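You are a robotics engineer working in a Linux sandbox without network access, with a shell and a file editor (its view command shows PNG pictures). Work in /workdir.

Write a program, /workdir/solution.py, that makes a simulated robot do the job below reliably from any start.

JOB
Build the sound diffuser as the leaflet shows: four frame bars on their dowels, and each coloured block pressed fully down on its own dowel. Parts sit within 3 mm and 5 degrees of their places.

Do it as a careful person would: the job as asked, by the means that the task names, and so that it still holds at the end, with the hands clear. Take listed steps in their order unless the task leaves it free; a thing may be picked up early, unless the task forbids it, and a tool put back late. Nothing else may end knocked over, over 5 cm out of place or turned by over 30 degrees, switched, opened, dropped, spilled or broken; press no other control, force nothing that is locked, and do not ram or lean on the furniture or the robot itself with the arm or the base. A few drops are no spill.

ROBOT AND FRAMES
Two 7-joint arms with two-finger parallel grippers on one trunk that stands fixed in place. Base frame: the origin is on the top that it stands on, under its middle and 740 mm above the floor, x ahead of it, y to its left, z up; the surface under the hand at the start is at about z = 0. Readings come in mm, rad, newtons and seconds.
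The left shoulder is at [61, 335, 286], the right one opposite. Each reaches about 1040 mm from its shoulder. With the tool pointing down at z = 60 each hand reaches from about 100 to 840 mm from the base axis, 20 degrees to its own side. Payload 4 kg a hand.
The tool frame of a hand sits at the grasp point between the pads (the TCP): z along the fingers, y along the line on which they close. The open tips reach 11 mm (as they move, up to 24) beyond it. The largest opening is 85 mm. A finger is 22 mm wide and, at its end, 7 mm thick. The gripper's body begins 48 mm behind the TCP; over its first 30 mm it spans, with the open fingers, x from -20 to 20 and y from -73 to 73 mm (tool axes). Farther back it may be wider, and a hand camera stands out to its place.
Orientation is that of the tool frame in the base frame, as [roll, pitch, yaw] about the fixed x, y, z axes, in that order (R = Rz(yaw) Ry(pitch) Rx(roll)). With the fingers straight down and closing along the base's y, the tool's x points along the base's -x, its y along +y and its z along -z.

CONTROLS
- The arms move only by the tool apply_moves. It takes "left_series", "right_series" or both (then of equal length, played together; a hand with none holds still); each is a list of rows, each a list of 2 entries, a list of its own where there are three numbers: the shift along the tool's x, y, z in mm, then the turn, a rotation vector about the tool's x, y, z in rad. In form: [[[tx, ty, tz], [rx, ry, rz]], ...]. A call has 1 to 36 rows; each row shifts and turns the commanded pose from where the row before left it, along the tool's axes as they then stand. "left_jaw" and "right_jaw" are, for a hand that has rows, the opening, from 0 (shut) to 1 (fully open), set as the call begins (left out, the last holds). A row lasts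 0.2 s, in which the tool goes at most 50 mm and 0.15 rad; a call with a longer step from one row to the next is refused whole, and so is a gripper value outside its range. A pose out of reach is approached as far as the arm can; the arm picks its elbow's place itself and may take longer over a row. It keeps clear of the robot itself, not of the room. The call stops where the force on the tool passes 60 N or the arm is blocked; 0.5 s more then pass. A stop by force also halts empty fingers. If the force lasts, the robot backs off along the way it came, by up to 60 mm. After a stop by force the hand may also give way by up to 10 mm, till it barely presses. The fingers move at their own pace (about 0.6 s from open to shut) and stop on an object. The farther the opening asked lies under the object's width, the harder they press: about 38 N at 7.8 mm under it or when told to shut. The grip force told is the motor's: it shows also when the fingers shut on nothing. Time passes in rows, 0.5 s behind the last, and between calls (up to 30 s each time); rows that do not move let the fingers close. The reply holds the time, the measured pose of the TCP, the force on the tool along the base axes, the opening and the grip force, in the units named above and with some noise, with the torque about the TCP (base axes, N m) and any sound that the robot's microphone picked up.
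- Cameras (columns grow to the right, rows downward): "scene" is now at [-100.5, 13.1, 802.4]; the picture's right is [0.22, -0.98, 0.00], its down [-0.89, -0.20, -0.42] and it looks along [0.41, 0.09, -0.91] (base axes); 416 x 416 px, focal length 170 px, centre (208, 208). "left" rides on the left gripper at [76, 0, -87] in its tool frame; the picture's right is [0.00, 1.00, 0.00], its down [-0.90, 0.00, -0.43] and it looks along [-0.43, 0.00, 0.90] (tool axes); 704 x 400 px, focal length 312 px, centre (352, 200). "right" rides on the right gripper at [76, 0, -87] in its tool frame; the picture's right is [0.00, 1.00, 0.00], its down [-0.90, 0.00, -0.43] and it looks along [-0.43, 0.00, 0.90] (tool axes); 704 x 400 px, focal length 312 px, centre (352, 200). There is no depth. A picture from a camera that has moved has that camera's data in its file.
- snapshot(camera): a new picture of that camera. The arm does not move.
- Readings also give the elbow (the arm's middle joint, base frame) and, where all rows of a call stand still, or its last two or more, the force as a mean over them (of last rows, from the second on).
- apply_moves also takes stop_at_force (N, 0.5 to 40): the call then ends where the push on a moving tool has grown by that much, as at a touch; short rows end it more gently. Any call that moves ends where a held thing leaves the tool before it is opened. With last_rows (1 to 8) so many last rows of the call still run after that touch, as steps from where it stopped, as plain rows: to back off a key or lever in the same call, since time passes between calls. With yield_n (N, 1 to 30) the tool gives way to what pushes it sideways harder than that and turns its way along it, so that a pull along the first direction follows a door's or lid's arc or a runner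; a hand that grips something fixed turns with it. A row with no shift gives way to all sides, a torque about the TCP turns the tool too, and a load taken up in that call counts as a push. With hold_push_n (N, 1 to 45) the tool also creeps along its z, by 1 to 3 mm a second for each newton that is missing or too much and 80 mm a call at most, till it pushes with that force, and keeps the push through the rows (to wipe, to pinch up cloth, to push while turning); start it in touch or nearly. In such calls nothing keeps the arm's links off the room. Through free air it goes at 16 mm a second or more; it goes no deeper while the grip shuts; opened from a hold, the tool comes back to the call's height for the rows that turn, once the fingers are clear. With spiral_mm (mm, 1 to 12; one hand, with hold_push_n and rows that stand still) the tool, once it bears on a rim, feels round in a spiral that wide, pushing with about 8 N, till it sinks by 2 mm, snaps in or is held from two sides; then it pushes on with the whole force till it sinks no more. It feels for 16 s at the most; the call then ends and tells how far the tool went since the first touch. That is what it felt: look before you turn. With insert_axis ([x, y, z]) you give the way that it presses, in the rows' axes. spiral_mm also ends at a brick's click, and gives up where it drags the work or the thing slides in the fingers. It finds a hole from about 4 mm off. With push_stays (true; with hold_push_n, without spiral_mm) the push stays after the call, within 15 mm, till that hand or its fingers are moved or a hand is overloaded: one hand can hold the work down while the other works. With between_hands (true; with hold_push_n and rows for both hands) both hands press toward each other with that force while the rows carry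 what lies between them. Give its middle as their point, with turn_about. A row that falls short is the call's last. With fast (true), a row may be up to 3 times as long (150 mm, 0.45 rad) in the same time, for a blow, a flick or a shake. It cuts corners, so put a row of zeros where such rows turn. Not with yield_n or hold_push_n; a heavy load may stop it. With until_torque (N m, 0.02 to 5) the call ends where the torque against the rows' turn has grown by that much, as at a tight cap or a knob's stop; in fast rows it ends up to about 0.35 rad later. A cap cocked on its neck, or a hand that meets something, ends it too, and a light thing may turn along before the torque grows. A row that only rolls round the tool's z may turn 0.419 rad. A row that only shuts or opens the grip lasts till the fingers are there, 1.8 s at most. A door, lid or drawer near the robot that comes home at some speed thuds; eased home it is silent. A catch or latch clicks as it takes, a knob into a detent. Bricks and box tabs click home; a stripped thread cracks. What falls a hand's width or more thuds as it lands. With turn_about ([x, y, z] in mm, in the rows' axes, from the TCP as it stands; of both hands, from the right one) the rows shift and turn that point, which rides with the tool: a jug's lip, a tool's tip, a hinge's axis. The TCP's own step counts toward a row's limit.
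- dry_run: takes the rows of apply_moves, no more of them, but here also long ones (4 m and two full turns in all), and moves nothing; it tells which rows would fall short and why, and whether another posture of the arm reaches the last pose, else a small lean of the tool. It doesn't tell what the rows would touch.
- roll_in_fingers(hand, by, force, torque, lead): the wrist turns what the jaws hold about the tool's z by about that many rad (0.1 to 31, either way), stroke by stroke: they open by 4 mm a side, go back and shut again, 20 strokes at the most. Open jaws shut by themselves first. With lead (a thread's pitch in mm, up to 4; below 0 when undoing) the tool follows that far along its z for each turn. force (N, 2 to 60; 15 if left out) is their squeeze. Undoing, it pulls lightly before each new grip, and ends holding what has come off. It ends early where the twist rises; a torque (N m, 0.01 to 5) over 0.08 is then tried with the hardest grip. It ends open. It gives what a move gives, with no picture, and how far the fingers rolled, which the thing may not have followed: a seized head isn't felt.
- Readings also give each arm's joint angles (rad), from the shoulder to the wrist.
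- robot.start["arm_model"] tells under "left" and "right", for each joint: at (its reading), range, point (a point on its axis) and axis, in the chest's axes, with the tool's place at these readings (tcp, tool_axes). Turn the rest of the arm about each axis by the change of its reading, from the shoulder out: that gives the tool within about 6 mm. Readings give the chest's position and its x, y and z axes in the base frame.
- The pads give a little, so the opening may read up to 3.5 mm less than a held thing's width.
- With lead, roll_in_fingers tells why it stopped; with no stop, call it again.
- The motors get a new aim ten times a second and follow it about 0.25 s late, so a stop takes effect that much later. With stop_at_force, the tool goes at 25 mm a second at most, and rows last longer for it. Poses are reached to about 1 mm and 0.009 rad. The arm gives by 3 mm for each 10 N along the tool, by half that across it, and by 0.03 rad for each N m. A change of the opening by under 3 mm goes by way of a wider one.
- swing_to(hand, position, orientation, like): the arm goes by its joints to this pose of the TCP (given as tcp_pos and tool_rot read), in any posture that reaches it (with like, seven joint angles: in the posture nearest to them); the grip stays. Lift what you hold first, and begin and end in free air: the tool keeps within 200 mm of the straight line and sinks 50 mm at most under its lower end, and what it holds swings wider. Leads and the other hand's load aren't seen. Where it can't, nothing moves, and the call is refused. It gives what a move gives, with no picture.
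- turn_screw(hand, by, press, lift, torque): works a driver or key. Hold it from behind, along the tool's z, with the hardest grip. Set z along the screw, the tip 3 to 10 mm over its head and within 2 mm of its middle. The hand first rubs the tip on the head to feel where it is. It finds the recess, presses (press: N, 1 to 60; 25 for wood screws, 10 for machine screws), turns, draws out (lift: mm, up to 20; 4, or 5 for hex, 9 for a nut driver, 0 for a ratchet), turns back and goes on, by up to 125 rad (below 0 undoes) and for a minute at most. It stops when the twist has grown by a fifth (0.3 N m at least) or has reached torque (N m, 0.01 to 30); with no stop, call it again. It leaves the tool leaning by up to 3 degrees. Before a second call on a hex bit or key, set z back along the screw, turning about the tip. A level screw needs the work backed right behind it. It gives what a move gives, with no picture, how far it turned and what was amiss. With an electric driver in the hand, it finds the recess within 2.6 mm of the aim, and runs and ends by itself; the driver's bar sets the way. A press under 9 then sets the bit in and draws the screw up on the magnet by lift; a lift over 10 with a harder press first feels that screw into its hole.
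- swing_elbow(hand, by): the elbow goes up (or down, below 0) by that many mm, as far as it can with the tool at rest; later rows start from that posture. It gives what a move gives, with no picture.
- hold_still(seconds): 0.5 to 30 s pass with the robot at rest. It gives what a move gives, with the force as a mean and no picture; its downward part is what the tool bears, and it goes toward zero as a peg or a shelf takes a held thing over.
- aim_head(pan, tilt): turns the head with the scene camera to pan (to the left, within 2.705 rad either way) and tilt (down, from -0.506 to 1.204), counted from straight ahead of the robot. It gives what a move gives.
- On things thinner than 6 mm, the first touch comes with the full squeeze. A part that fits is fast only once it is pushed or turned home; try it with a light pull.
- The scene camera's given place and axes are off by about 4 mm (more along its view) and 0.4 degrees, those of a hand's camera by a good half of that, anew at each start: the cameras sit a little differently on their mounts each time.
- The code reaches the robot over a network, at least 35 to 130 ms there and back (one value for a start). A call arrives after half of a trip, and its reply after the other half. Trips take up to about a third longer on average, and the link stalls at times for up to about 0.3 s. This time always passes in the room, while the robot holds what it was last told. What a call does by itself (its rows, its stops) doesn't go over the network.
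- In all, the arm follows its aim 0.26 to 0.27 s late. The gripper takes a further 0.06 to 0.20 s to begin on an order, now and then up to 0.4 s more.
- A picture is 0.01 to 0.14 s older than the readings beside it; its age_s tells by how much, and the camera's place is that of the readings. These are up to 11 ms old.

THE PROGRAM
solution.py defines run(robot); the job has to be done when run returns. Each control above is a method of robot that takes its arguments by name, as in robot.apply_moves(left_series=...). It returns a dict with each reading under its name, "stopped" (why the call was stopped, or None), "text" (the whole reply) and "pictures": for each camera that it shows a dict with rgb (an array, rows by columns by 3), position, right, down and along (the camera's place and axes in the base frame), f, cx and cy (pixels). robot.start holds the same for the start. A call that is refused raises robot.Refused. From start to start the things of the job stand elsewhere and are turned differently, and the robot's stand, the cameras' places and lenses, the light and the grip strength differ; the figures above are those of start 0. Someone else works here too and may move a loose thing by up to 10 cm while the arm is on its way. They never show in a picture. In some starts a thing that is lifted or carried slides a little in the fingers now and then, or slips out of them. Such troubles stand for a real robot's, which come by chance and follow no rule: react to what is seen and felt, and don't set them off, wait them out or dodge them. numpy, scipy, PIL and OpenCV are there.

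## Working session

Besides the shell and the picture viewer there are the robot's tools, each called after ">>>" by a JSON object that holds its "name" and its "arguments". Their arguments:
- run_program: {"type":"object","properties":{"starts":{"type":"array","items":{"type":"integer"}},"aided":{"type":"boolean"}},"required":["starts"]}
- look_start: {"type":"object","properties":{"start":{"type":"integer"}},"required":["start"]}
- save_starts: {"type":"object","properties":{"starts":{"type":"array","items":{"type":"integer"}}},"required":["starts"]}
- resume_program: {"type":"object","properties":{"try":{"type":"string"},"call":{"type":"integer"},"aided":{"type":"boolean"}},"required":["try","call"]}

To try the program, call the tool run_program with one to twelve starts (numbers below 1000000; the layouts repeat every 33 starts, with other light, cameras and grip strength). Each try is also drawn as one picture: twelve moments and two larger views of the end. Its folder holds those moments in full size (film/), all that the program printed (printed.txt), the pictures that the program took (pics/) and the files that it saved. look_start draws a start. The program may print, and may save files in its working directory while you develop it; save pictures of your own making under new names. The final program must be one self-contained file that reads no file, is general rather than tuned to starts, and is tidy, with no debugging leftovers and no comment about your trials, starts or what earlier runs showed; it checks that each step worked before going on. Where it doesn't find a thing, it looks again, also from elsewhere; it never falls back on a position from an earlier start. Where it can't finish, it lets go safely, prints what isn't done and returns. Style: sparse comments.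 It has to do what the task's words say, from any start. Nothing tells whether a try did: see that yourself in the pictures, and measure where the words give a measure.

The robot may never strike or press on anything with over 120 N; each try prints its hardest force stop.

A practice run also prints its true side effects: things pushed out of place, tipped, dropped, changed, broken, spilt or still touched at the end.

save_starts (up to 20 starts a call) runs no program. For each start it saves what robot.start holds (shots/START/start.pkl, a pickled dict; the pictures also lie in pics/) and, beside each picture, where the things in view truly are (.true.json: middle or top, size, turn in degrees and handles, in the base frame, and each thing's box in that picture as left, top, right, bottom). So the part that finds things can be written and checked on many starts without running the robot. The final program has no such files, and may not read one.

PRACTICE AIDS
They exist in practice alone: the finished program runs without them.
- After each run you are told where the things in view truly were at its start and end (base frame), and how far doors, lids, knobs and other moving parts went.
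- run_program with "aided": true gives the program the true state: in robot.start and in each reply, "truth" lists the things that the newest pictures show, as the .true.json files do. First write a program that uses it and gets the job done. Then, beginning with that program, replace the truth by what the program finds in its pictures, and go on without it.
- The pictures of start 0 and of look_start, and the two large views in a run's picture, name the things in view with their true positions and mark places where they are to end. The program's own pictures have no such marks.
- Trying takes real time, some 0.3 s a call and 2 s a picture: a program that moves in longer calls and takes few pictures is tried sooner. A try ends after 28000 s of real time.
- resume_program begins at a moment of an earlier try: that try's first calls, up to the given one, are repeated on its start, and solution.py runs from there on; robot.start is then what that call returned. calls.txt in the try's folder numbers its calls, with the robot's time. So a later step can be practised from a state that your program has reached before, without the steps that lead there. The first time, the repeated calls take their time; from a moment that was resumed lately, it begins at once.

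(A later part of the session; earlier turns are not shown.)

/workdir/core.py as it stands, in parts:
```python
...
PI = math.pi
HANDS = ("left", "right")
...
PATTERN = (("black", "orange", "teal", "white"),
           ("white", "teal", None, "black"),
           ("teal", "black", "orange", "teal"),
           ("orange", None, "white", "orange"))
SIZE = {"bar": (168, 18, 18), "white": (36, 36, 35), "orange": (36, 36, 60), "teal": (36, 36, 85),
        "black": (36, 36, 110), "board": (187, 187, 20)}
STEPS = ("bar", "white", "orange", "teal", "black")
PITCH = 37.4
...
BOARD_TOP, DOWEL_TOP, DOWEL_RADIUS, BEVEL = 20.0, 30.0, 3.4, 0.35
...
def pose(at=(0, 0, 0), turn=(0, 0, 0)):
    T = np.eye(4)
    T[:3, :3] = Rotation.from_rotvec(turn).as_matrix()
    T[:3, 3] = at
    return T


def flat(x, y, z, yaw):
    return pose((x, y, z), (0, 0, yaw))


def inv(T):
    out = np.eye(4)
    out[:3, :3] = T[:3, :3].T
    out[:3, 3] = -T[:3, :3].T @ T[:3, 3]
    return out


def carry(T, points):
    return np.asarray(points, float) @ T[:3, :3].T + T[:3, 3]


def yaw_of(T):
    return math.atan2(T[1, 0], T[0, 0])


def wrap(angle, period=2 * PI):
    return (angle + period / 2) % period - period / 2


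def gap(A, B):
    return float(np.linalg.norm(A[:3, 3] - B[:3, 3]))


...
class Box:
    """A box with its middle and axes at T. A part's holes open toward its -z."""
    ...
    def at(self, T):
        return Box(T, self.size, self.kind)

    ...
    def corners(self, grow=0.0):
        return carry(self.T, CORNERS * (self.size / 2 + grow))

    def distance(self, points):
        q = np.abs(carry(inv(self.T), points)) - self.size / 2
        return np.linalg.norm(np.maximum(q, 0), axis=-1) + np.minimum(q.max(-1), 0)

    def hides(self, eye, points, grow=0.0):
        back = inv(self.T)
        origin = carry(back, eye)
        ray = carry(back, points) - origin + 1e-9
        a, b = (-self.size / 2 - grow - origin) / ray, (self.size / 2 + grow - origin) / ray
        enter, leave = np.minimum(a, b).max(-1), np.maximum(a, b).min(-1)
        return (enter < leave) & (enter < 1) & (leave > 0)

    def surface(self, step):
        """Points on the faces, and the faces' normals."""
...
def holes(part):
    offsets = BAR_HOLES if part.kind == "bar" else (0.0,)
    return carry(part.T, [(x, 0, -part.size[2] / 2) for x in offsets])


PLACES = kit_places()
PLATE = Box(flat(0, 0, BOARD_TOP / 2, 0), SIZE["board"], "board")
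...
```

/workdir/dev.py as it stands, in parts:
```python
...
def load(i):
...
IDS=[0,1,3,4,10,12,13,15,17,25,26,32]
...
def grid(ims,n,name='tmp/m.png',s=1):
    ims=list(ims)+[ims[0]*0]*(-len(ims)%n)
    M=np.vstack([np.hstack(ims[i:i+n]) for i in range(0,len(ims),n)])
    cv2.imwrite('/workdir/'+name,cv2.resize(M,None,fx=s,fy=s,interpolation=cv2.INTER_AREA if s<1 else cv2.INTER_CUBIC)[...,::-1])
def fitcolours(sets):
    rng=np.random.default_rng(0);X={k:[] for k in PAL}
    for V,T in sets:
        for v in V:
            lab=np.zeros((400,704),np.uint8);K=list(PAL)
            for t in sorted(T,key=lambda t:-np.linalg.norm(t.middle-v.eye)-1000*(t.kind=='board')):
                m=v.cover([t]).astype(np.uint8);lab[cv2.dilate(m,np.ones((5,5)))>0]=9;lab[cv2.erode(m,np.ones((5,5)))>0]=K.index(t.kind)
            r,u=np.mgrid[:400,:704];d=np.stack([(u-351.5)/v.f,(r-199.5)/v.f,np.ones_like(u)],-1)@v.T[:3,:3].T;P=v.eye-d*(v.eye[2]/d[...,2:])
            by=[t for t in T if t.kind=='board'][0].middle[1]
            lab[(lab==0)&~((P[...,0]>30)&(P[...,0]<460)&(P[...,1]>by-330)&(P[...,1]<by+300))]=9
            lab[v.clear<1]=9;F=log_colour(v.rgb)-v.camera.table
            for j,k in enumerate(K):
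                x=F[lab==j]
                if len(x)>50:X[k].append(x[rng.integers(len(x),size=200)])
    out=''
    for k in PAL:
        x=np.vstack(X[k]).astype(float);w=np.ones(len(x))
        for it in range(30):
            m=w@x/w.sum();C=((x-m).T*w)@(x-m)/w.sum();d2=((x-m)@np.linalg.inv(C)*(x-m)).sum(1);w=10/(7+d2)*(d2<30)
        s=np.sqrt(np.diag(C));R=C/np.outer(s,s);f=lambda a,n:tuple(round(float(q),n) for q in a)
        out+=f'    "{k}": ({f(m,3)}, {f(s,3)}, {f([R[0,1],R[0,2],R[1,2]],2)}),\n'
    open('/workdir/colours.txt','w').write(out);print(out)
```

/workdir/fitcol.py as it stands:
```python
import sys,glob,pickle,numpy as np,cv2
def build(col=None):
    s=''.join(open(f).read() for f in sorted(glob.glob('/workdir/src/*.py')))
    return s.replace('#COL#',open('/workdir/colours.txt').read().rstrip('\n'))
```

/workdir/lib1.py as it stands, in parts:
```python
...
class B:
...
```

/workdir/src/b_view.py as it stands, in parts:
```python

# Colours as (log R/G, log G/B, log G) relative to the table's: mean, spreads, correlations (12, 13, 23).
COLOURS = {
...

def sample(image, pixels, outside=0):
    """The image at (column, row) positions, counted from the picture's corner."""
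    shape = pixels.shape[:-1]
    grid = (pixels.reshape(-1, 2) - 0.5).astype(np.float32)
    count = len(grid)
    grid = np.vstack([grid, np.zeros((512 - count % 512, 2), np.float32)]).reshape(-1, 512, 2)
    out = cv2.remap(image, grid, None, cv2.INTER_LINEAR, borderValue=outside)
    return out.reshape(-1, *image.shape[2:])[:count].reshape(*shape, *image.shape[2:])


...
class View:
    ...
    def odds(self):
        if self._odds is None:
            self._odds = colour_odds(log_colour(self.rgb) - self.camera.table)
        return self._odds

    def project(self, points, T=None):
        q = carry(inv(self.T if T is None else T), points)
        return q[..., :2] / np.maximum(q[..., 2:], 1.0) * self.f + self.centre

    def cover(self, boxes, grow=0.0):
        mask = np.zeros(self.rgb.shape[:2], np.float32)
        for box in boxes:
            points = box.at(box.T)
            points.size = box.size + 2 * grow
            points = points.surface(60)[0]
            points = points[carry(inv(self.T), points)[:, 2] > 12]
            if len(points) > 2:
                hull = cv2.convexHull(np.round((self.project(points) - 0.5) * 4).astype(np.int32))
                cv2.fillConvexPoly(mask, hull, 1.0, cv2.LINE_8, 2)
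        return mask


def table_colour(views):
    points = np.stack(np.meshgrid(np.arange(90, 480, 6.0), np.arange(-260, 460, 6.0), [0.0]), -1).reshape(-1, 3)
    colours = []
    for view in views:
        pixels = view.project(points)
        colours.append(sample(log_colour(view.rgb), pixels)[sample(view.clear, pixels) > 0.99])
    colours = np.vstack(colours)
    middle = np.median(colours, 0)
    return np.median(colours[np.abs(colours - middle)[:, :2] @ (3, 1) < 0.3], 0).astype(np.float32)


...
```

View /workdir/tmp/m.png

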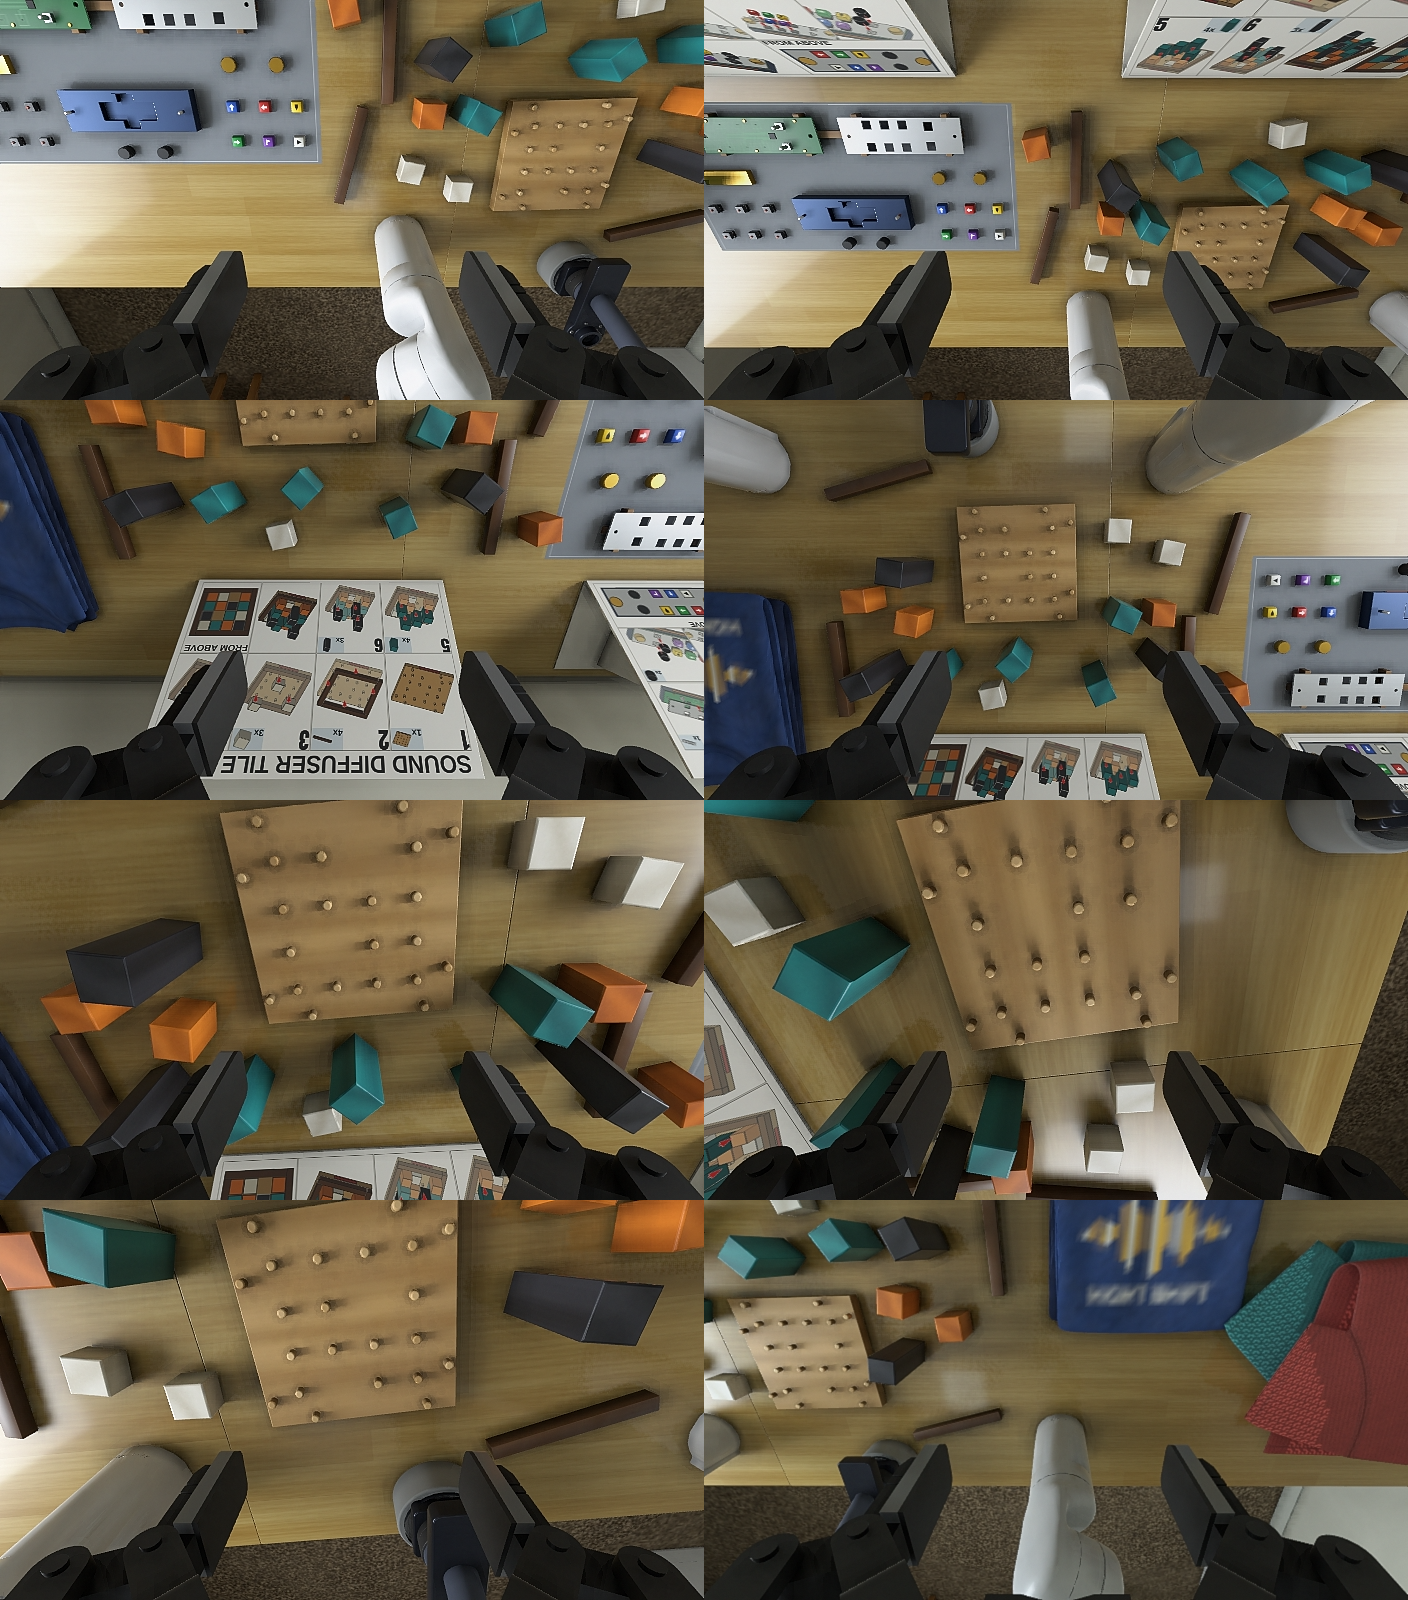

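```bash
cd /workdir; python - <<'E'
import re
s=open('src/b_view.py').read()
a=s.index('# Colours as'); b=s.index('def sample')
s=s[:a]+'''# Colours as (log G, log G/B, log R/G) relative to the table's: mean, spreads, correlations (12, 13, 23).
COLOURS = {
#COL#
}
OTHER_COLOUR = 0.02


def log_colour(rgb):
    r, g, b = np.moveaxis(np.log(cv2.GaussianBlur(rgb, (0, 0), 0.7).astype(np.float32) + 4), -1, 0)
    return np.stack([g, g - b, r - g], -1)


def colour_odds(rgb, table):
    """For each colour class, how likely each pixel belongs to it."""
    colour, density = log_colour(rgb) - table, {}
    for name, (mean, spread, (ab, ac, bc)) in COLOURS.items():
        cov = np.outer(spread, spread) * np.array([[1, ab, ac], [ab, 1, bc], [ac, bc, 1]])
        off = cv2.transform(colour - np.float32(mean), np.linalg.inv(np.linalg.cholesky(cov)))
        off[..., 2] *= (rgb[..., 0] < 248) | (off[..., 2] > 0)
        d2 = cv2.transform(off * off, np.ones((1, 3)))
        density[name] = np.float32(0.07 / math.sqrt(np.linalg.det(cov))) * cv2.pow(1 + d2 / 7, -5)
    density["white"] += np.float32(20) * ((rgb[..., 1] > 240) & (rgb[..., 2] > 205))
    total = sum(density.values()) + OTHER_COLOUR
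    return {name: d / total for name, d in density.items()}


'''+s[b:]
s=s.replace("colour_odds(log_colour(self.rgb) - self.camera.table)","colour_odds(self.rgb, self.camera.table)")
s=s.replace("np.abs(colours - middle)[:, :2] @ (3, 1) < 0.3","np.abs(colours - middle) @ (0, 1, 3) < 0.3")
open('src/b_view.py','w').write(s)
E
cat > src/c_find.py <<'E'


TABLE_AREA = ((-10.0, 650.0), (-540.0, 700.0))
CELL = 3.0
ON_TABLE = (20, 20, 0, 0, 0, 0.5)


def ground_grid(area):
    return np.stack(np.meshgrid(np.arange(*area[0], CELL), np.arange(*area[1], CELL), [0.0]), -1)[:, :, 0]


def around(point, radius):
    return [(max(c - radius, low), min(c + radius, high)) for c, (low, high) in zip(point, TABLE_AREA)]


def occupancy(views, kinds, heights, grid):
    """How well the pictures agree that these colours fill the column over each cell."""
    agree, doubt = 0, 0.4
    for view in views:
        own = sum(view.odds[k] for k in kinds)
        hiding = sum(view.odds[k] for k in STEPS if k not in kinds)
        evidence = np.dstack([own, 1 - own - 0.85 * hiding]) * view.clear[..., None]
        column = np.array([sample(evidence, view.project(grid + (0, 0, z))) for z in heights])
        against = column[..., 1].max(0)
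        agree, doubt = agree + column[..., 0].mean(0) * (1 - against), doubt + against
    return agree / (agree + doubt)


def footprints(filled, grid, length, width, count):
    """The best places for a rectangle in an occupancy map, as (score, x, y, yaw)."""
    radius = math.ceil((math.hypot(length, width) / 2 + 12) / CELL)
    y, x = np.mgrid[-radius:radius + 1, -radius:radius + 1] * CELL
    period = PI / 2 if length == width else PI
    yaws = np.linspace(0, period, math.ceil(period * length / 9), endpoint=False)
    scores = []
    for yaw in yaws:
        c, s = math.cos(yaw), math.sin(yaw)
        out = np.maximum(abs(c * x + s * y) - length / 2, abs(c * y - s * x) - width / 2)
        inside, ring = np.clip(-out / CELL, 0, 1), np.clip(np.minimum(out, 11 - out) / CELL, 0, 1)
        kernel = np.float32(inside / inside.sum() - ring / ring.sum())
        scores.append(cv2.filter2D(filled, -1, kernel, borderType=cv2.BORDER_CONSTANT))
    best, which, found = np.max(scores, 0), np.argmax(scores, 0), []
    while len(found) < count and best.max() > 0.15:
        cell = np.unravel_index(best.argmax(), best.shape)
        yaw = yaws[which[cell]]
        found.append((float(best[cell]), *grid[cell][:2], yaw))
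        best[Box(flat(*grid[cell], yaw), (1.5 * length, 1.5 * width, 1)).distance(grid) < 0] = 0
    return found


class Shape:
    """Rigidly joined boxes and bare dowels, in their own frame."""

    def __init__(self, boxes, dowels=()):
        self.boxes, self.dowels = boxes, np.reshape(dowels, (-1, 3))

    def edges(self, T, view, blockers):
        """Visible edge points and directions in the shape's frame, and which are on dowels."""
        eye = carry(inv(T), view.eye)
        step = max(4.0, np.linalg.norm(eye) / 60)
        lines = [box.edges(eye, step) + (np.array(i),) for i, box in enumerate(self.boxes)]
        turns = np.arange(10) * PI / 5
        spokes = np.column_stack([np.cos(turns), np.sin(turns), 0 * turns])
        for dowel in self.dowels:
            top = np.array([*dowel[:2], DOWEL_TOP])
            lines.append((top + DOWEL_RADIUS * spokes, np.cross((0, 0, 1), spokes), None, -1))
        points, tangents = (np.vstack([line[i] for line in lines]) for i in (0, 1))
        owner = np.concatenate([np.full(len(line[0]), line[3]) for line in lines])
        keep = view.shows(carry(T, points), blockers)
        for i, box in enumerate(self.boxes):
            keep &= (owner == i) | ~box.hides(eye, points, 1.0 if i else -1.0)
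        return points[keep], tangents[keep], owner[keep] < 0


def plain(part):
    return Shape([part.at(np.eye(4))])


def assembly(filled):
    dowels = [hole for i, place in enumerate(PLACES) if i not in filled for hole in holes(place)]
    return Shape([PLATE] + [PLACES[i] for i in filled], dowels)


def find_edges(view, points, tangents, dowel, reach):
    """For model edge points: the picture's normals, the offsets to the nearest edges (px), their strengths."""
    pixels = view.project(points)
    along = view.project(points + tangents) - pixels
    along /= np.linalg.norm(along, axis=1, keepdims=True) + 1e-9
    normal = np.column_stack([-along[:, 1], along[:, 0]])
    reach = np.maximum(1.2, reach * view.f / np.linalg.norm(points - view.eye, axis=1))[:, None]
    steps = np.arange(-math.ceil(reach.max() * 1.4) - 1, math.ceil(reach.max() * 1.4) + 1.1, 0.5)
    line = pixels[:, None] + steps[:, None] * normal[:, None]
    profile = sum(sample(view.image, line + side * along[:, None]) for side in (-0.8, 0, 0.8)) / 3
    change = (profile[:, 2:] - profile[:, :-2]) / np.sqrt(profile.mean((1, 2), keepdims=True) + 20)
    slope = np.where(dowel[:, None], np.maximum(-change.sum(2), 0) / math.sqrt(3), np.linalg.norm(change, axis=2))
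    middle, steps = slope[:, 1:-1], steps[2:-2]
    peaks = (middle >= slope[:, :-2]) & (middle > slope[:, 2:])
    score = peaks * np.sqrt(middle) * np.exp(-(steps / reach) ** 2)
    rows, best = np.arange(len(points)), score.argmax(1)
    before, peak, after = (slope[rows, best + i] for i in range(3))
    offset = steps[best] + 0.25 * np.clip((after - before) / np.maximum(2 * peak - before - after, 1e-6), -1, 1)
    return normal, offset, np.clip(peak * (score.max(1) > 0) - 0.15, 0, 1), reach[:, 0]


def refine(T, shape, views, blockers=(), freedom=ON_TABLE, reaches=(6, 4, 2.5, 1.5, 1), camera=None):
    """Moves the shape till its edges meet those in the pictures. Gives the pose and the share of edges met.

    freedom holds the expected errors along and about the shape's axes; with camera, its mount is fitted too.
    """
    scale = np.array([*freedom, *((2.5,) * 3 + (0.005,) * 3 if camera else (0,) * 6)], float)
    moved, support, count = np.zeros(12), 0.0, 0
    visible = []
    for i, reach in enumerate(reaches):
        if i in (0, 2):
            visible = [(view, *shape.edges(T, view, blockers)) for view in views]
        rows = []
        for view, points, tangents, dowel in (v for v in visible if len(v[1])):
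            world = carry(T, points)
            normal, offset, strength, width = find_edges(view, world, tangents @ T[:3, :3].T, dowel, reach)
            q = carry(inv(view.T), world)
            pull = np.column_stack([normal, -(normal * q[:, :2]).sum(1) / q[:, 2]]) * view.f / q[:, 2:]
            own = pull @ view.T[:3, :3].T @ T[:3, :3]
            rows.append(np.column_stack([own, np.cross(points, own), -pull, -np.cross(q, pull), offset,
                                         strength * np.where(dowel, reach < 3, 1), width]))
        if not rows:
            return T, 0.0, 0
        rows = np.vstack(rows)
        slopes, (offset, strength, width) = rows[:, :12] * scale, rows[:, 12:].T
        step = np.zeros(12)
        for narrowing in (0.8, 0.5, 0.4):
            weight = strength / (1 + ((offset - slopes @ step) / (narrowing * width)) ** 2)
            step = np.linalg.solve((slopes.T * weight) @ slopes + np.eye(12), (slopes.T * weight) @ offset - moved)
        moved += step
        support = float(np.mean((abs(offset - slopes @ step) < 0.8 * width) * np.minimum(1, 3 * strength)))
        step, count = step * scale, len(rows)
        T = T @ pose(step[:3], step[3:6])
        if camera:
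            camera.error = camera.error @ pose(step[6:9], step[9:])
    return T, support, count


def colour_match(part, views, blockers=()):
    """How much of the part's visible surface has its colour, and how much of the rim just outside it."""
    inner = Box(part.T, part.size - 5).surface(7)
    inside, outside = [], []
    for view in views:
        points = inner[0][((view.eye - inner[0]) * inner[1]).sum(1) > 0]
        rim, _, outline = Box(part.T, part.size + 9).edges(view.eye, 7)
        for found, spots in ((inside, points), (outside, rim[outline])):
            found.extend(sample(view.odds[part.kind], view.project(spots))[view.shows(spots, blockers)])
    return (float(np.mean(inside)), float(np.mean(outside))) if len(inside) > 12 and outside else (0.0, 0.0)
E
python - <<'E'
s=open('/workdir/src/b_view.py').read()
s=s.replace('''    def cover(self''','''    def shows(self, points, blockers=()):
        """Which points lie in the picture, hidden neither by the robot nor by the blockers."""
        pixels = self.project(points)
        seen = (sample(self.clear, pixels) > 0.99) & (abs(pixels - self.centre) < self.centre - 4).all(-1)
        for box in blockers:
            if seen.any():
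                seen[seen] = ~box.hides(self.eye, points[seen], 1.5)
        return seen

    def cover(self''')
open('/workdir/src/b_view.py','w').write(s)
# reorder colours
import ast
d=ast.literal_eval('{'+open('/workdir/colours.txt').read()+'}')
open('/workdir/colours.txt','w').write(''.join(f'    "{k}": ({m[::-1]}, {s[::-1]}, {c[::-1]}),\n' for k,(m,s,c) in d.items()))
E
cat > t1.py <<'E'
from dev import *
for i in [int(a) for a in sys.argv[1:]] or IDS:
    V,cams,T=load(i);S=[v for v in V if v.tag=='survey'];t0=time.time()
    G=ground_grid(TABLE_AREA);print('== start',i)
    for k in ('board',)+STEPS:
        L,W,H=SIZE[k]
        occ=occupancy(S,[k],(2,H/2,H-2) if k!='board' else (20,),G)
        n={'board':1,'white':3,'black':3}.get(k,4)
        out=[]
        for sc,x,y,yaw in footprints(occ,G,L,W,n+2):
            b=Box(flat(x,y,H/2,yaw),SIZE[k],k)
            b.T,sup,cnt=refine(b.T,plain(b),S)
            ci,co=colour_match(b,S)
            tt=[t for t in T if t.kind==k and gap(t.T,b.T)<15]
            e=f'{gap(tt[0].T,b.T):.1f}/{np.degrees(wrap(yaw_of(tt[0].T)-yaw_of(b.T),PI/2)):.0f}' if tt else f'@{x:.0f},{y:.0f}'
            out.append(f'[{sc:.2f} s{sup:.2f} c{ci:.2f} o{co:.2f} {e}]')
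        print(k[:3],*out)
    print('t',time.time()-t0)
E
python t1.py 0 1 3 4
```

```text
== start 0
boa [0.81 s0.80 c0.88 o0.02 1.9/0]
bar [0.81 s0.85 c0.91 o0.00 1.4/0] [0.80 s0.82 c0.91 o0.00 0.3/0] [0.76 s0.86 c0.88 o0.01 3.2/0] [0.72 s0.68 c0.72 o0.04 2.2/0] [0.22 s0.58 c0.52 o0.14 @98,-225] [0.22 s0.46 c0.34 o0.10 @317,408]
whi [0.82 s0.72 c0.93 o0.03 0.8/0] [0.70 s0.74 c0.88 o0.05 1.4/-4] [0.61 s0.75 c0.88 o0.09 1.7/-4] [0.49 s0.60 c0.74 o0.28 @539,285] [0.47 s0.52 c0.71 o0.28 @539,-3]
ora [0.82 s0.78 c0.96 o0.03 0.9/0] [0.77 s0.78 c0.95 o0.06 0.5/-0] [0.66 s0.73 c0.88 o0.01 3.2/4] [0.65 s0.61 c0.68 o0.01 2.2/-3] [0.22 s0.60 c0.14 o0.01 @542,-84] [0.22 s0.56 c0.08 o0.01 @554,27]
tea [0.83 s0.77 c0.97 o0.04 1.3/0] [0.77 s0.71 c0.96 o0.02 0.6/-3] [0.77 s0.75 c0.96 o0.02 1.4/0] [0.68 s0.80 c0.94 o0.02 2.8/-1] [0.23 s0.54 c0.52 o0.29 @299,270] [0.20 s0.51 c0.12 o0.03 @560,21]
bla [0.75 s0.85 c0.88 o0.01 @389,-141] [0.71 s0.64 c0.66 o0.01 @227,-81] [0.70 s0.69 c0.86 o0.04 @368,303] [0.29 s0.29 c0.31 o0.29 @395,684] [0.23 s0.30 c0.48 o0.42 @344,684]
t 1.6724958419799805
== start 1
boa [0.70 s0.60 c0.75 o0.07 4.2/1]
bar [0.75 s0.82 c0.94 o0.01 2.3/1] [0.72 s0.76 c0.90 o0.02 3.4/1] [0.72 s0.65 c0.83 o0.01 4.3/-0] [0.71 s0.78 c0.82 o0.02 1.2/0] [0.25 s0.50 c0.32 o0.12 @551,120] [0.24 s0.45 c0.51 o0.15 @389,-150]
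whi [0.66 s0.79 c0.90 o0.22 4.8/2] [0.53 s0.68 c0.79 o0.12 4.3/1] [0.49 s0.64 c0.79 o0.15 4.5/1] [0.42 s0.53 c0.82 o0.41 @536,300] [0.42 s0.52 c0.65 o0.25 @539,102]
ora [0.78 s0.65 c0.90 o0.02 2.0/-11] [0.77 s0.72 c0.90 o0.05 1.6/-1] [0.74 s0.70 c0.92 o0.05 3.3/-2] [0.67 s0.62 c0.93 o0.01 2.3/8] [0.24 s0.56 c0.18 o0.01 @551,15] [0.22 s0.48 c0.13 o0.01 @560,132]
tea [0.71 s0.58 c0.95 o0.06 1.5/-1] [0.59 s0.76 c0.92 o0.02 3.6/-1] [0.58 s0.65 c0.94 o0.01 2.6/-1] [0.56 s0.64 c0.77 o0.14 4.4/-0] [0.45 s0.79 c0.91 o0.71 @278,-525] [0.35 s0.79 c0.87 o0.63 @311,-525]
bla [0.78 s0.76 c0.91 o0.02 2.9/0] [0.68 s0.67 c0.82 o0.05 @314,-9] [0.51 s0.55 c0.79 o0.07 3.7/-11] [0.36 s0.39 c0.61 o0.38 @260,585] [0.31 s0.28 c0.73 o0.52 @389,684]
t 1.4392893314361572
== start 3
boa [0.83 s0.69 c0.88 o0.03 1.6/1]
bar [0.77 s0.75 c0.84 o0.02 3.2/1] [0.73 s0.60 c0.85 o0.02 2.5/0] [0.67 s0.58 c0.87 o0.01 3.3/0] [0.65 s0.70 c0.80 o0.01 1.9/0] [0.26 s0.45 c0.53 o0.19 @407,162] [0.24 s0.39 c0.21 o0.06 @584,-243]
whi [0.65 s0.64 c0.94 o0.21 2.3/1] [0.65 s0.63 c0.94 o0.25 1.0/-3] [0.56 s0.65 c0.92 o0.31 2.1/3] [0.45 s0.44 c0.60 o0.25 @536,84] [0.42 s0.23 c0.87 o0.54 @632,363]
ora [0.74 s0.58 c0.93 o0.05 1.1/0] [0.73 s0.59 c0.84 o0.03 1.7/0] [0.72 s0.78 c0.90 o0.01 4.0/-1] [0.64 s0.58 c0.83 o0.09 3.7/-5] [0.19 s0.51 c0.42 o0.26 @437,-282] [0.19 s0.38 c0.13 o0.16 @449,-312]
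tea [0.69 s0.53 c0.95 o0.06 0.6/2] [0.69 s0.55 c0.93 o0.05 0.6/-2] [0.68 s0.60 c0.92 o0.08 4.3/1] [0.62 s0.57 c0.95 o0.09 2.2/-2] [0.23 s0.45 c0.14 o0.04 @548,-234] [0.20 s0.48 c0.15 o0.03 @575,-267]
bla [0.74 s0.72 c0.86 o0.06 @203,-255] [0.71 s0.69 c0.93 o0.06 @482,42] [0.55 s0.56 c0.73 o0.16 @461,-327] [0.45 s0.34 c0.85 o0.73 @299,684] [0.32 s0.32 c0.84 o0.66 @329,336]
t 1.4064702987670898
== start 4
boa [0.85 s0.70 c0.91 o0.01 4.2/-0]
bar [0.80 s0.71 c0.81 o0.01 4.6/-1] [0.76 s0.83 c0.83 o0.00 4.9/0] [0.69 s0.74 c0.82 o0.00 3.8/0] [0.61 s0.75 c0.75 o0.00 2.4/-0] [0.26 s0.40 c0.40 o0.14 @458,495] [0.24 s0.52 c0.30 o0.13 @548,12]
whi [0.72 s0.76 c0.89 o0.04 5.3/1] [0.62 s0.69 c0.79 o0.06 2.5/-5] [0.51 s0.58 c0.78 o0.27 @536,285] [0.43 s0.29 c0.93 o0.61 @632,312] [0.41 s0.56 c0.80 o0.44 @536,99]
ora [0.77 s0.67 c0.91 o0.02 5.1/-2] [0.77 s0.77 c0.88 o0.01 4.4/-2] [0.73 s0.63 c0.96 o0.00 4.6/-1] [0.70 s0.77 c0.92 o0.00 3.9/-1] [0.23 s0.50 c0.12 o0.01 @542,-81] [0.21 s0.53 c0.08 o0.02 @551,30]
tea [0.75 s0.73 c0.92 o0.01 4.7/0] [0.70 s0.75 c0.97 o0.08 2.9/-0] [0.67 s0.61 c0.86 o0.01 3.2/-2] [0.64 s0.62 c0.93 o0.05 3.5/4] [0.23 s0.50 c0.54 o0.23 @236,-213] [0.21 s0.43 c0.57 o0.31 @272,-138]
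bla [0.77 s0.77 c0.87 o0.05 @398,-123] [0.74 s0.80 c0.90 o0.06 @470,-171] [0.71 s0.83 c0.80 o0.01 @140,222] [0.32 s0.24 c0.49 o0.41 @392,684] [0.27 s0.38 c0.55 o0.39 @431,486]
t 1.4189541339874268
```

```bash
cd /workdir; cat > t2.py <<'E'
from dev import *
ims=[]
for i in IDS:
    V,cams,T=load(i);S=[v for v in V if v.tag=='survey']
    G=ground_grid(((380,720),(-540,700)))
    out=[]
    for zs in((4,),(40,70,100,130,160,190)):
        a=0;w=0.1
        for v in S:
            e=np.dstack([v.odds['white']*v.clear,v.clear])
            for z in zs:
                s=sample(e,v.project(G+(z*.36,0,z)));a=a+s[...,0];w=w+s[...,1]
        out.append(a/w)
    im=np.dstack([out[0],out[1],out[1]]);ims.append((im*255).astype(np.uint8))
grid(ims,12)
E
python t2.py
```

```text
(no output)
```

View /workdir/tmp/m.png

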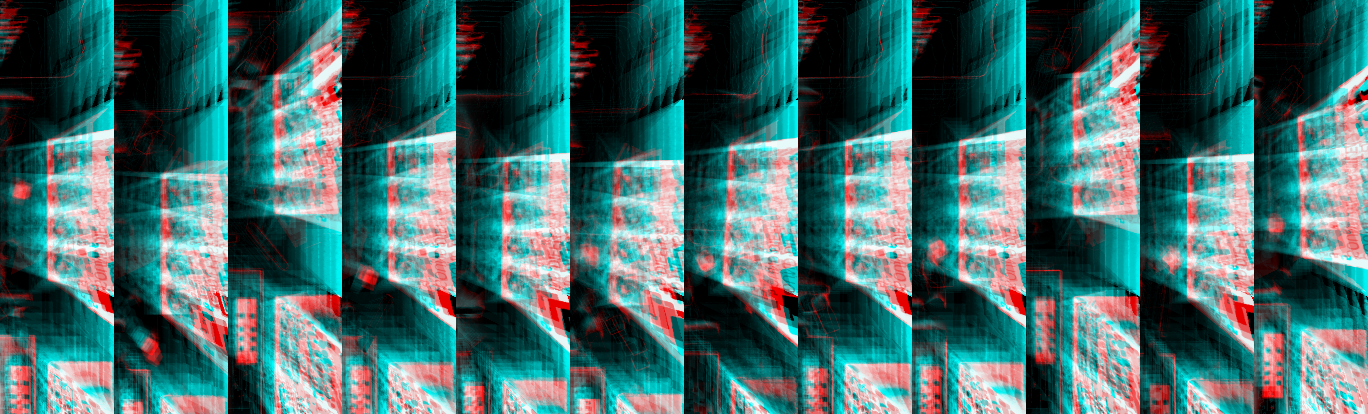

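```bash
cd /workdir; cat > src/d_scene.py <<'E'


LEAFLET_WIDTH, LEAFLET_HEIGHT, LEAFLET_LEAN = 345.0, 255.0, 0.35


def find_leaflets(views):
    """Boxes round the standing leaflets: a long white foot with white leaning back over it."""
    grid = ground_grid(((380, 680), (-700, 1000)))

    def whiteness(heights):
        seen = sum(sample(np.dstack([v.odds["white"] * v.clear, v.clear]), v.project(grid + (z * LEAFLET_LEAN, 0, z)))
                   for v in views for z in heights)
        return seen[..., 0] / (seen[..., 1] + 0.1)

    foot = cv2.filter2D(whiteness((2,)), -1, np.float32([[-1, -1, -1, 0, 1, 1, 1]]) / 3)
    foot *= whiteness(range(40, 200, 30)) > 0.25
    score, found = ndimage.uniform_filter1d(foot, round(LEAFLET_WIDTH / CELL), 0), []
    while score.max() > 0.15 and len(found) < 2:
        x, y, _ = grid[np.unravel_index(score.argmax(), score.shape)]
        T = pose((x, y, 0), (0, LEAFLET_LEAN, 0)) @ pose((20, 0, LEAFLET_HEIGHT / 2))
        found.append(Box(T, (40, LEAFLET_WIDTH + 10, LEAFLET_HEIGHT)))
        score[abs(grid[..., 1] - y) < LEAFLET_WIDTH] = 0
    return found


def behind(leaflets, point):
    return any(abs(point[1] - box.middle[1]) < box.size[1] / 2 + 20 and point[0] > box.corners()[:, 0].min() - 10
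               for box in leaflets)


def dowel_marks(T, views, blockers):
    """How plainly a dowel's top shows on each of the 16 block positions."""
    marks = np.zeros((4, 4))
    for row, col in np.ndindex(4, 4):
        dowel, seen = Shape([], [((col - 1.5) * PITCH, (1.5 - row) * PITCH, 0)]), []
        for view in views:
            points, tangents, on_dowel = dowel.edges(T, view, blockers)
            if len(points):
                _, offset, strength, reach = find_edges(view, carry(T, points), tangents @ T[:3, :3].T, on_dowel, 1)
                seen.extend(strength * (abs(offset) < reach))
        marks[row, col] = np.mean(seen) if seen else np.nan
    return marks


def orient_board(T, views, blockers):
    """Turns the board's frame so that its two empty positions lie as in the leaflet. Gives the margin too."""
    marks = dowel_marks(T, views, blockers)
    marks = np.nan_to_num(marks / np.nanmedian(marks), nan=0.5)
    empty = np.array([[kind is None for kind in row] for row in PATTERN])
    misfit = [marks[np.rot90(empty, k)].mean() for k in range(4)]
    return T @ flat(0, 0, 0, int(np.argmin(misfit)) * PI / 2), float(np.diff(np.sort(misfit))[0])


def find_board(views, filled=(), area=TABLE_AREA):
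    """The board's pose up to a quarter turn, or None."""
    grid = ground_grid(area)
    kinds = {"board"} | {PLACES[i].kind for i in filled}
    for score, x, y, yaw in footprints(occupancy(views, kinds, (BOARD_TOP,), grid), grid, *SIZE["board"][:2], 1):
        if score > 0.35:
            return refine(flat(x, y, 0, yaw), Shape([PLATE]), views)[0]
    return None


def fit_part(part, views, blockers, reaches=(6, 4, 2.5, 1.5)):
    """Fits a part that rests on the table. Gives it with how well it matches, from 0 to 1."""
    upward = abs(part.T[2, :3]) > 0.7
    freedom = (*np.where(upward, 0, 20), *np.where(upward, 0.5, 0))
    T, support, _ = refine(part.T, plain(part), views, blockers, freedom, reaches)
    inside, outside = colour_match(part.at(T), views, blockers)
    return part.at(T), support * max(0.0, inside - outside)


def overlap(a, b):
    return gap(a.T, b.T) < 200 and b.distance(a.surface(9)[0]).min() < -4


def find_parts(views, wanted, known, leaflets, area=TABLE_AREA, lying=False):
    """The loose parts in the pictures. wanted gives their number by kind; known things are no candidates."""
    grid, candidates = ground_grid(area), []
    for kind, count in wanted.items():
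        stances = [np.eye(4)] + [pose(turn=(0, PI / 2, 0))] * (lying and kind not in ("bar", "white"))
        for stance in stances[:2 * count]:
            length, width, height = abs(stance[:3, :3] @ SIZE[kind]).round()
            filled = occupancy(views, [kind], (2, height / 2, height - 2), grid)
            for _, x, y, yaw in footprints(filled, grid, length, width, count + 5):
                part = Box(flat(x, y, height / 2, yaw) @ stance, SIZE[kind], kind)
                if not behind(leaflets, part.middle) and not any(overlap(part, box) for box in known):
                    candidates.append(fit_part(part, views, known))
    found = []
    for part, match in sorted(candidates, key=lambda c: -c[1]):
        if match > 0.1 and sum(p.kind == part.kind for p in found) < wanted[part.kind]:
            if not any(overlap(part, box) for box in found):
                part, match = fit_part(part, views, [*known, *found], (4, 2.5, 1.5))
                part.match = match
                if match > 0.3:
                    found.append(part)
    return found
E
sed -i 's/        points, tangents = (np.vstack/        points, tangents = (np.vstack/' src/c_find.py
cat > t3.py <<'E'
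from dev import *
ims=[];sets=[]
def draw(v,boxes,im=None,col=(0,255,0)):
    im=v.rgb.copy() if im is None else im
    for b in boxes:
        c=b.corners()
        if carry(inv(v.T),c)[:,2].min()<10:continue
        p=np.round((v.project(c)-.5)*8).astype(int)
        for i in range(8):
            for j in(1,2,4):
                if not i&j:cv2.line(im,tuple(p[i]),tuple(p[i|j]),col,1,cv2.LINE_AA,3)
    return im
if __name__=='__main__':
  for i in [int(a) for a in sys.argv[1:]] or IDS:
    V,cams,T=load(i);S=[v for v in V if v.tag=='survey'];t0=time.time()
    L=find_leaflets(S);B=find_board(S)
    P=find_parts(S,{k:sum(p.kind==k for p in PLACES) for k in STEPS},[PLATE.at(B@PLATE.T)],L)
    print('== start',i,[l.corners()[:,0].min().round() for l in L],len(P),'min match',sorted((round(p.match,2),p.kind) for p in P)[:3])
    for h in HANDS:
        C=[v for v in V if v.tag=='cal' and v.hand==h]
        sh=Shape([PLATE],[x for p in PLACES[:4] for x in holes(p)]+[((c-1.5)*PITCH,(r-1.5)*PITCH,0) for r in range(4) for c in range(4)])
        B1,sup,n=refine(B,sh,C,P,reaches=(8,6,4,2.9,2,1.5),camera=cams[h])
        B1,m=orient_board(B1,C,P)
        B1,sup,n=refine(B1,assembly([]),C,P,reaches=(2,1.5,1,1),camera=cams[h])
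        e=cams[h].error
        print(h[0],B1[:2,3],np.degrees(yaw_of(B1)).round(2),'true',[(t.middle[:2],np.degrees(yaw_of(t.T)).round()) for t in T if t.kind=='board'][0],'m %.2f sup %.2f'%(m,sup),n,e[:3,3],1000*Rotation.from_matrix(e[:3,:3]).as_rotvec())
    P=[fit_part(p,S,[q for q in P if q is not p]+[PLATE.at(B1@PLATE.T)]) for p in P]
    E=[(gap(t.T,p.T),abs(np.degrees(wrap(yaw_of(t.T)-yaw_of(p.T),PI/2)))) for t in T for p,m in P if t.kind==p.kind and gap(t.T,p.T)<15]
    print(len(E),'of',len(T)-1,np.mean(E,0),np.max(E,0),'min',min(m for p,m in P),'t',round(time.time()-t0,1))
    ims.append(draw(V[2],L+[p for p,m in P]));sets.append((V,[p for p,m in P]+[PLATE.at(B1@PLATE.T)]))
  grid(ims[:6],2)
  if len(sets)>8:fitcolours(sets)
E
python t3.py
```

```text
== start 0 [np.float64(521.0), np.float64(521.0)] 18 min match [(0.48, 'black'), (0.55, 'orange'), (0.58, 'black')]
l [220.3   80.34] -88.57 true (array([219.,  79.]), np.float64(-88.0)) m 0.98 sup 0.99 1023 [-0.89 -0.55 -2.49] [1.33 2.7  1.38]
r [219.48  80.03] -88.63 true (array([219.,  79.]), np.float64(-88.0)) m 0.99 sup 0.98 1016 [ 0.55  1.47 -2.02] [ 4.19 -2.28 -0.94]
15 of 15 [1.13 0.9 ] [1.98 2.52] min 0.5698276215551815 t 3.2
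== start 1 [np.float64(521.0), np.float64(485.0)] 18 min match [(0.4, 'teal'), (0.4, 'white'), (0.43, 'black')]
l [329.98 220.73] -85.1 true (array([329., 219.]), np.float64(-85.0)) m 0.94 sup 0.98 1013 [0.14 3.12 0.61] [-1.79 -1.04 -2.07]
r [328.78 219.89] -85.59 true (array([329., 219.]), np.float64(-85.0)) m 0.95 sup 0.98 1003 [-3.67 -2.86  4.49] [1.29 3.93 4.36]
17 of 17 [1.23 0.51] [2.28 1.46] min 0.5638494227914412 t 3.0
== start 3 [np.float64(521.0), np.float64(518.0)] 18 min match [(0.35, 'black'), (0.41, 'white'), (0.42, 'orange')]
l [ 334.63 -111.42] -89.49 true (array([ 336., -112.]), np.float64(-89.0)) m 0.97 sup 0.92 970 [2.35 2.65 4.95] [ 0.42 -0.17 -0.83]
r [ 336.18 -111.51] -89.15 true (array([ 336., -112.]), np.float64(-89.0)) m 0.99 sup 0.94 1020 [ 1.6   0.68 -3.26] [ 6.81  2.08 -0.07]
15 of 15 [1.75 0.73] [3.4  2.44] min 0.448469017719878 t 3.0
== start 4 [np.float64(518.0), np.float64(476.0)] 18 min match [(0.43, 'white'), (0.52, 'white'), (0.54, 'bar')]
l [322.38  91.7 ] -88.17 true (array([324.,  91.]), np.float64(-88.0)) m 0.98 sup 0.97 1011 [-0.86  0.53 -4.08] [3.29 0.42 0.24]
r [323.42  92.06] -87.66 true (array([324.,  91.]), np.float64(-88.0)) m 0.99 sup 0.98 975 [-2.62  0.82  0.87] [1.83 0.82 2.13]
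15 of 15 [2.72 0.56] [4.63 1.02] min 0.5773598132786173 t 3.2
== start 10 [np.float64(518.0), np.float64(518.0)] 18 min match [(0.39, 'white'), (0.45, 'bar'), (0.45, 'white')]
l [331.94 168.16] -86.28 true (array([332., 169.]), np.float64(-86.0)) m 0.94 sup 0.97 1009 [-1.5   0.97  2.08] [-1.53  1.23 -0.13]
r [332.44 169.1 ] -86.48 true (array([332., 169.]), np.float64(-86.0)) m 0.95 sup 0.96 990 [0.79 0.59 0.32] [-2.45 -0.79  0.11]
16 of 16 [1.34 0.71] [2.3  3.23] min 0.4804029267424005 t 2.9
== start 12 [np.float64(476.0), np.float64(503.0)] 18 min match [(0.38, 'black'), (0.39, 'white'), (0.4, 'bar')]
l [285.36 172.72] 178.13 true (array([286., 172.]), np.float64(178.0)) m 0.98 sup 0.99 1022 [ 1.04 -1.47 -5.99] [-0.76 -1.88 -0.58]
r [286.26 172.82] 177.92 true (array([286., 172.]), np.float64(178.0)) m 0.98 sup 0.95 1027 [ 1.64 -3.31 -2.49] [4.39 1.42 0.33]
16 of 16 [0.8  1.18] [1.73 2.72] min 0.4961337659001559 t 3.4
== start 13 [np.float64(500.0), np.float64(518.0)] 18 min match [(0.5, 'white'), (0.54, 'bar'), (0.56, 'teal')]
l [243.95 104.67] -72.24 true (array([243., 105.]), np.float64(-72.0)) m 0.98 sup 0.98 1000 [-0.15  0.2  -2.16] [-3.97  0.95  0.18]
r [242.81 105.65] -71.71 true (array([243., 105.]), np.float64(-72.0)) m 0.97 sup 0.96 990 [ 0.06 -0.82  1.65] [ 2.16 -2.61 -0.16]
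16 of 16 [1.1 0.5] [2.16 2.12] min 0.639817559873903 t 3.0
== start 15 [np.float64(521.0), np.float64(518.0)] 18 min match [(0.41, 'white'), (0.49, 'black'), (0.5, 'white')]
l [385.75  65.74] 171.84 true (array([386.,  65.]), np.float64(172.0)) m 0.98 sup 0.98 1017 [ 0.9  -1.26  0.99] [ 2.35  0.26 -0.35]
r [385.37  65.03] 171.77 true (array([386.,  65.]), np.float64(172.0)) m 0.97 sup 0.98 1008 [-0.46  0.62  1.06] [6.35 0.19 0.24]
15 of 15 [1.05 0.57] [1.94 2.3 ] min 0.42848828078226636 t 3.2
== start 17 [np.float64(521.0), np.float64(518.0)] 18 min match [(0.56, 'white'), (0.59, 'bar'), (0.62, 'bar')]
l [308.19  99.47] -88.09 true (array([309.,  99.]), np.float64(-88.0)) m 0.97 sup 0.96 1004 [-2.13 -0.1  -4.44] [-1.82  2.7   1.81]
r [309.01  99.28] -87.95 true (array([309.,  99.]), np.float64(-88.0)) m 0.99 sup 0.98 996 [1.39 0.14 1.81] [ 4.86 -4.81 -2.93]
16 of 16 [0.75 0.54] [2.26 1.62] min 0.5944751126101959 t 3.0
== start 25 [np.float64(521.0), np.float64(521.0)] 18 min match [(0.44, 'bar'), (0.45, 'black'), (0.47, 'white')]
l [ 326.28 -109.8 ] -90.03 true (array([ 325., -110.]), np.float64(-90.0)) m 0.97 sup 0.94 988 [-1.    1.01  1.91] [-1.26  2.75  1.56]
r [ 325.01 -109.96] -89.93 true (array([ 325., -110.]), np.float64(-90.0)) m 0.98 sup 0.95 1018 [-2.18 -1.25 -0.47] [4.22 1.02 0.6 ]
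15 of 15 [0.83 0.7 ] [1.85 2.22] min 0.5368882060810258 t 3.1
== start 26 [np.float64(521.0), np.float64(521.0)] 18 min match [(0.46, 'white'), (0.54, 'white'), (0.61, 'white')]
l [317.04  97.72] -99.14 true (array([316.,  96.]), np.float64(-99.0)) m 0.96 sup 0.98 1014 [-0.24 -0.44  1.16] [-0.2   0.55  0.05]
r [316.12  96.88] -99.02 true (array([316.,  96.]), np.float64(-99.0)) m 0.95 sup 0.98 1007 [-1.32  1.99  4.  ] [ 3.   -2.92 -1.18]
16 of 16 [1.53 0.63] [2.37 1.81] min 0.5443460121750832 t 3.1
== start 32 [np.float64(521.0), np.float64(515.0)] 18 min match [(0.51, 'white'), (0.54, 'white'), (0.6, 'white')]
l [324.85  -8.19] -89.97 true (array([325., -10.]), np.float64(-90.0)) m 0.98 sup 0.98 962 [-0.57  1.59  0.61] [-3.61  4.21 -0.68]
r [325.13  -9.17] -90.15 true (array([325., -10.]), np.float64(-90.0)) m 0.97 sup 0.97 969 [-0.72  2.44  0.65] [8.3  1.43 0.83]
15 of 15 [1.7  0.73] [3.07 1.8 ] min 0.6427951323409584 t 3.2
    "table": ((-0.038, 0.015, -0.007), (0.204, 0.094, 0.032), (-0.52, -0.62, 0.86)),
    "board": ((0.124, -0.018, 0.033), (0.134, 0.04, 0.02), (-0.48, -0.73, 0.76)),
    "bar": ((-0.685, -0.14, 0.09), (0.347, 0.123, 0.059), (-0.83, -0.75, 0.87)),
    "white": ((0.305, -0.308, -0.131), (0.364, 0.092, 0.047), (-0.9, -0.9, 0.96)),
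    "orange": ((-0.28, 0.388, 0.392), (0.34, 0.19, 0.061), (-0.6, -0.78, 0.8)),
    "teal": ((-0.242, -0.361, -0.813), (0.347, 0.09, 0.172), (-0.82, -0.46, 0.63)),
    "black": ((-0.866, -0.357, -0.122), (0.297, 0.114, 0.054), (-0.67, -0.72, 0.87)),
```

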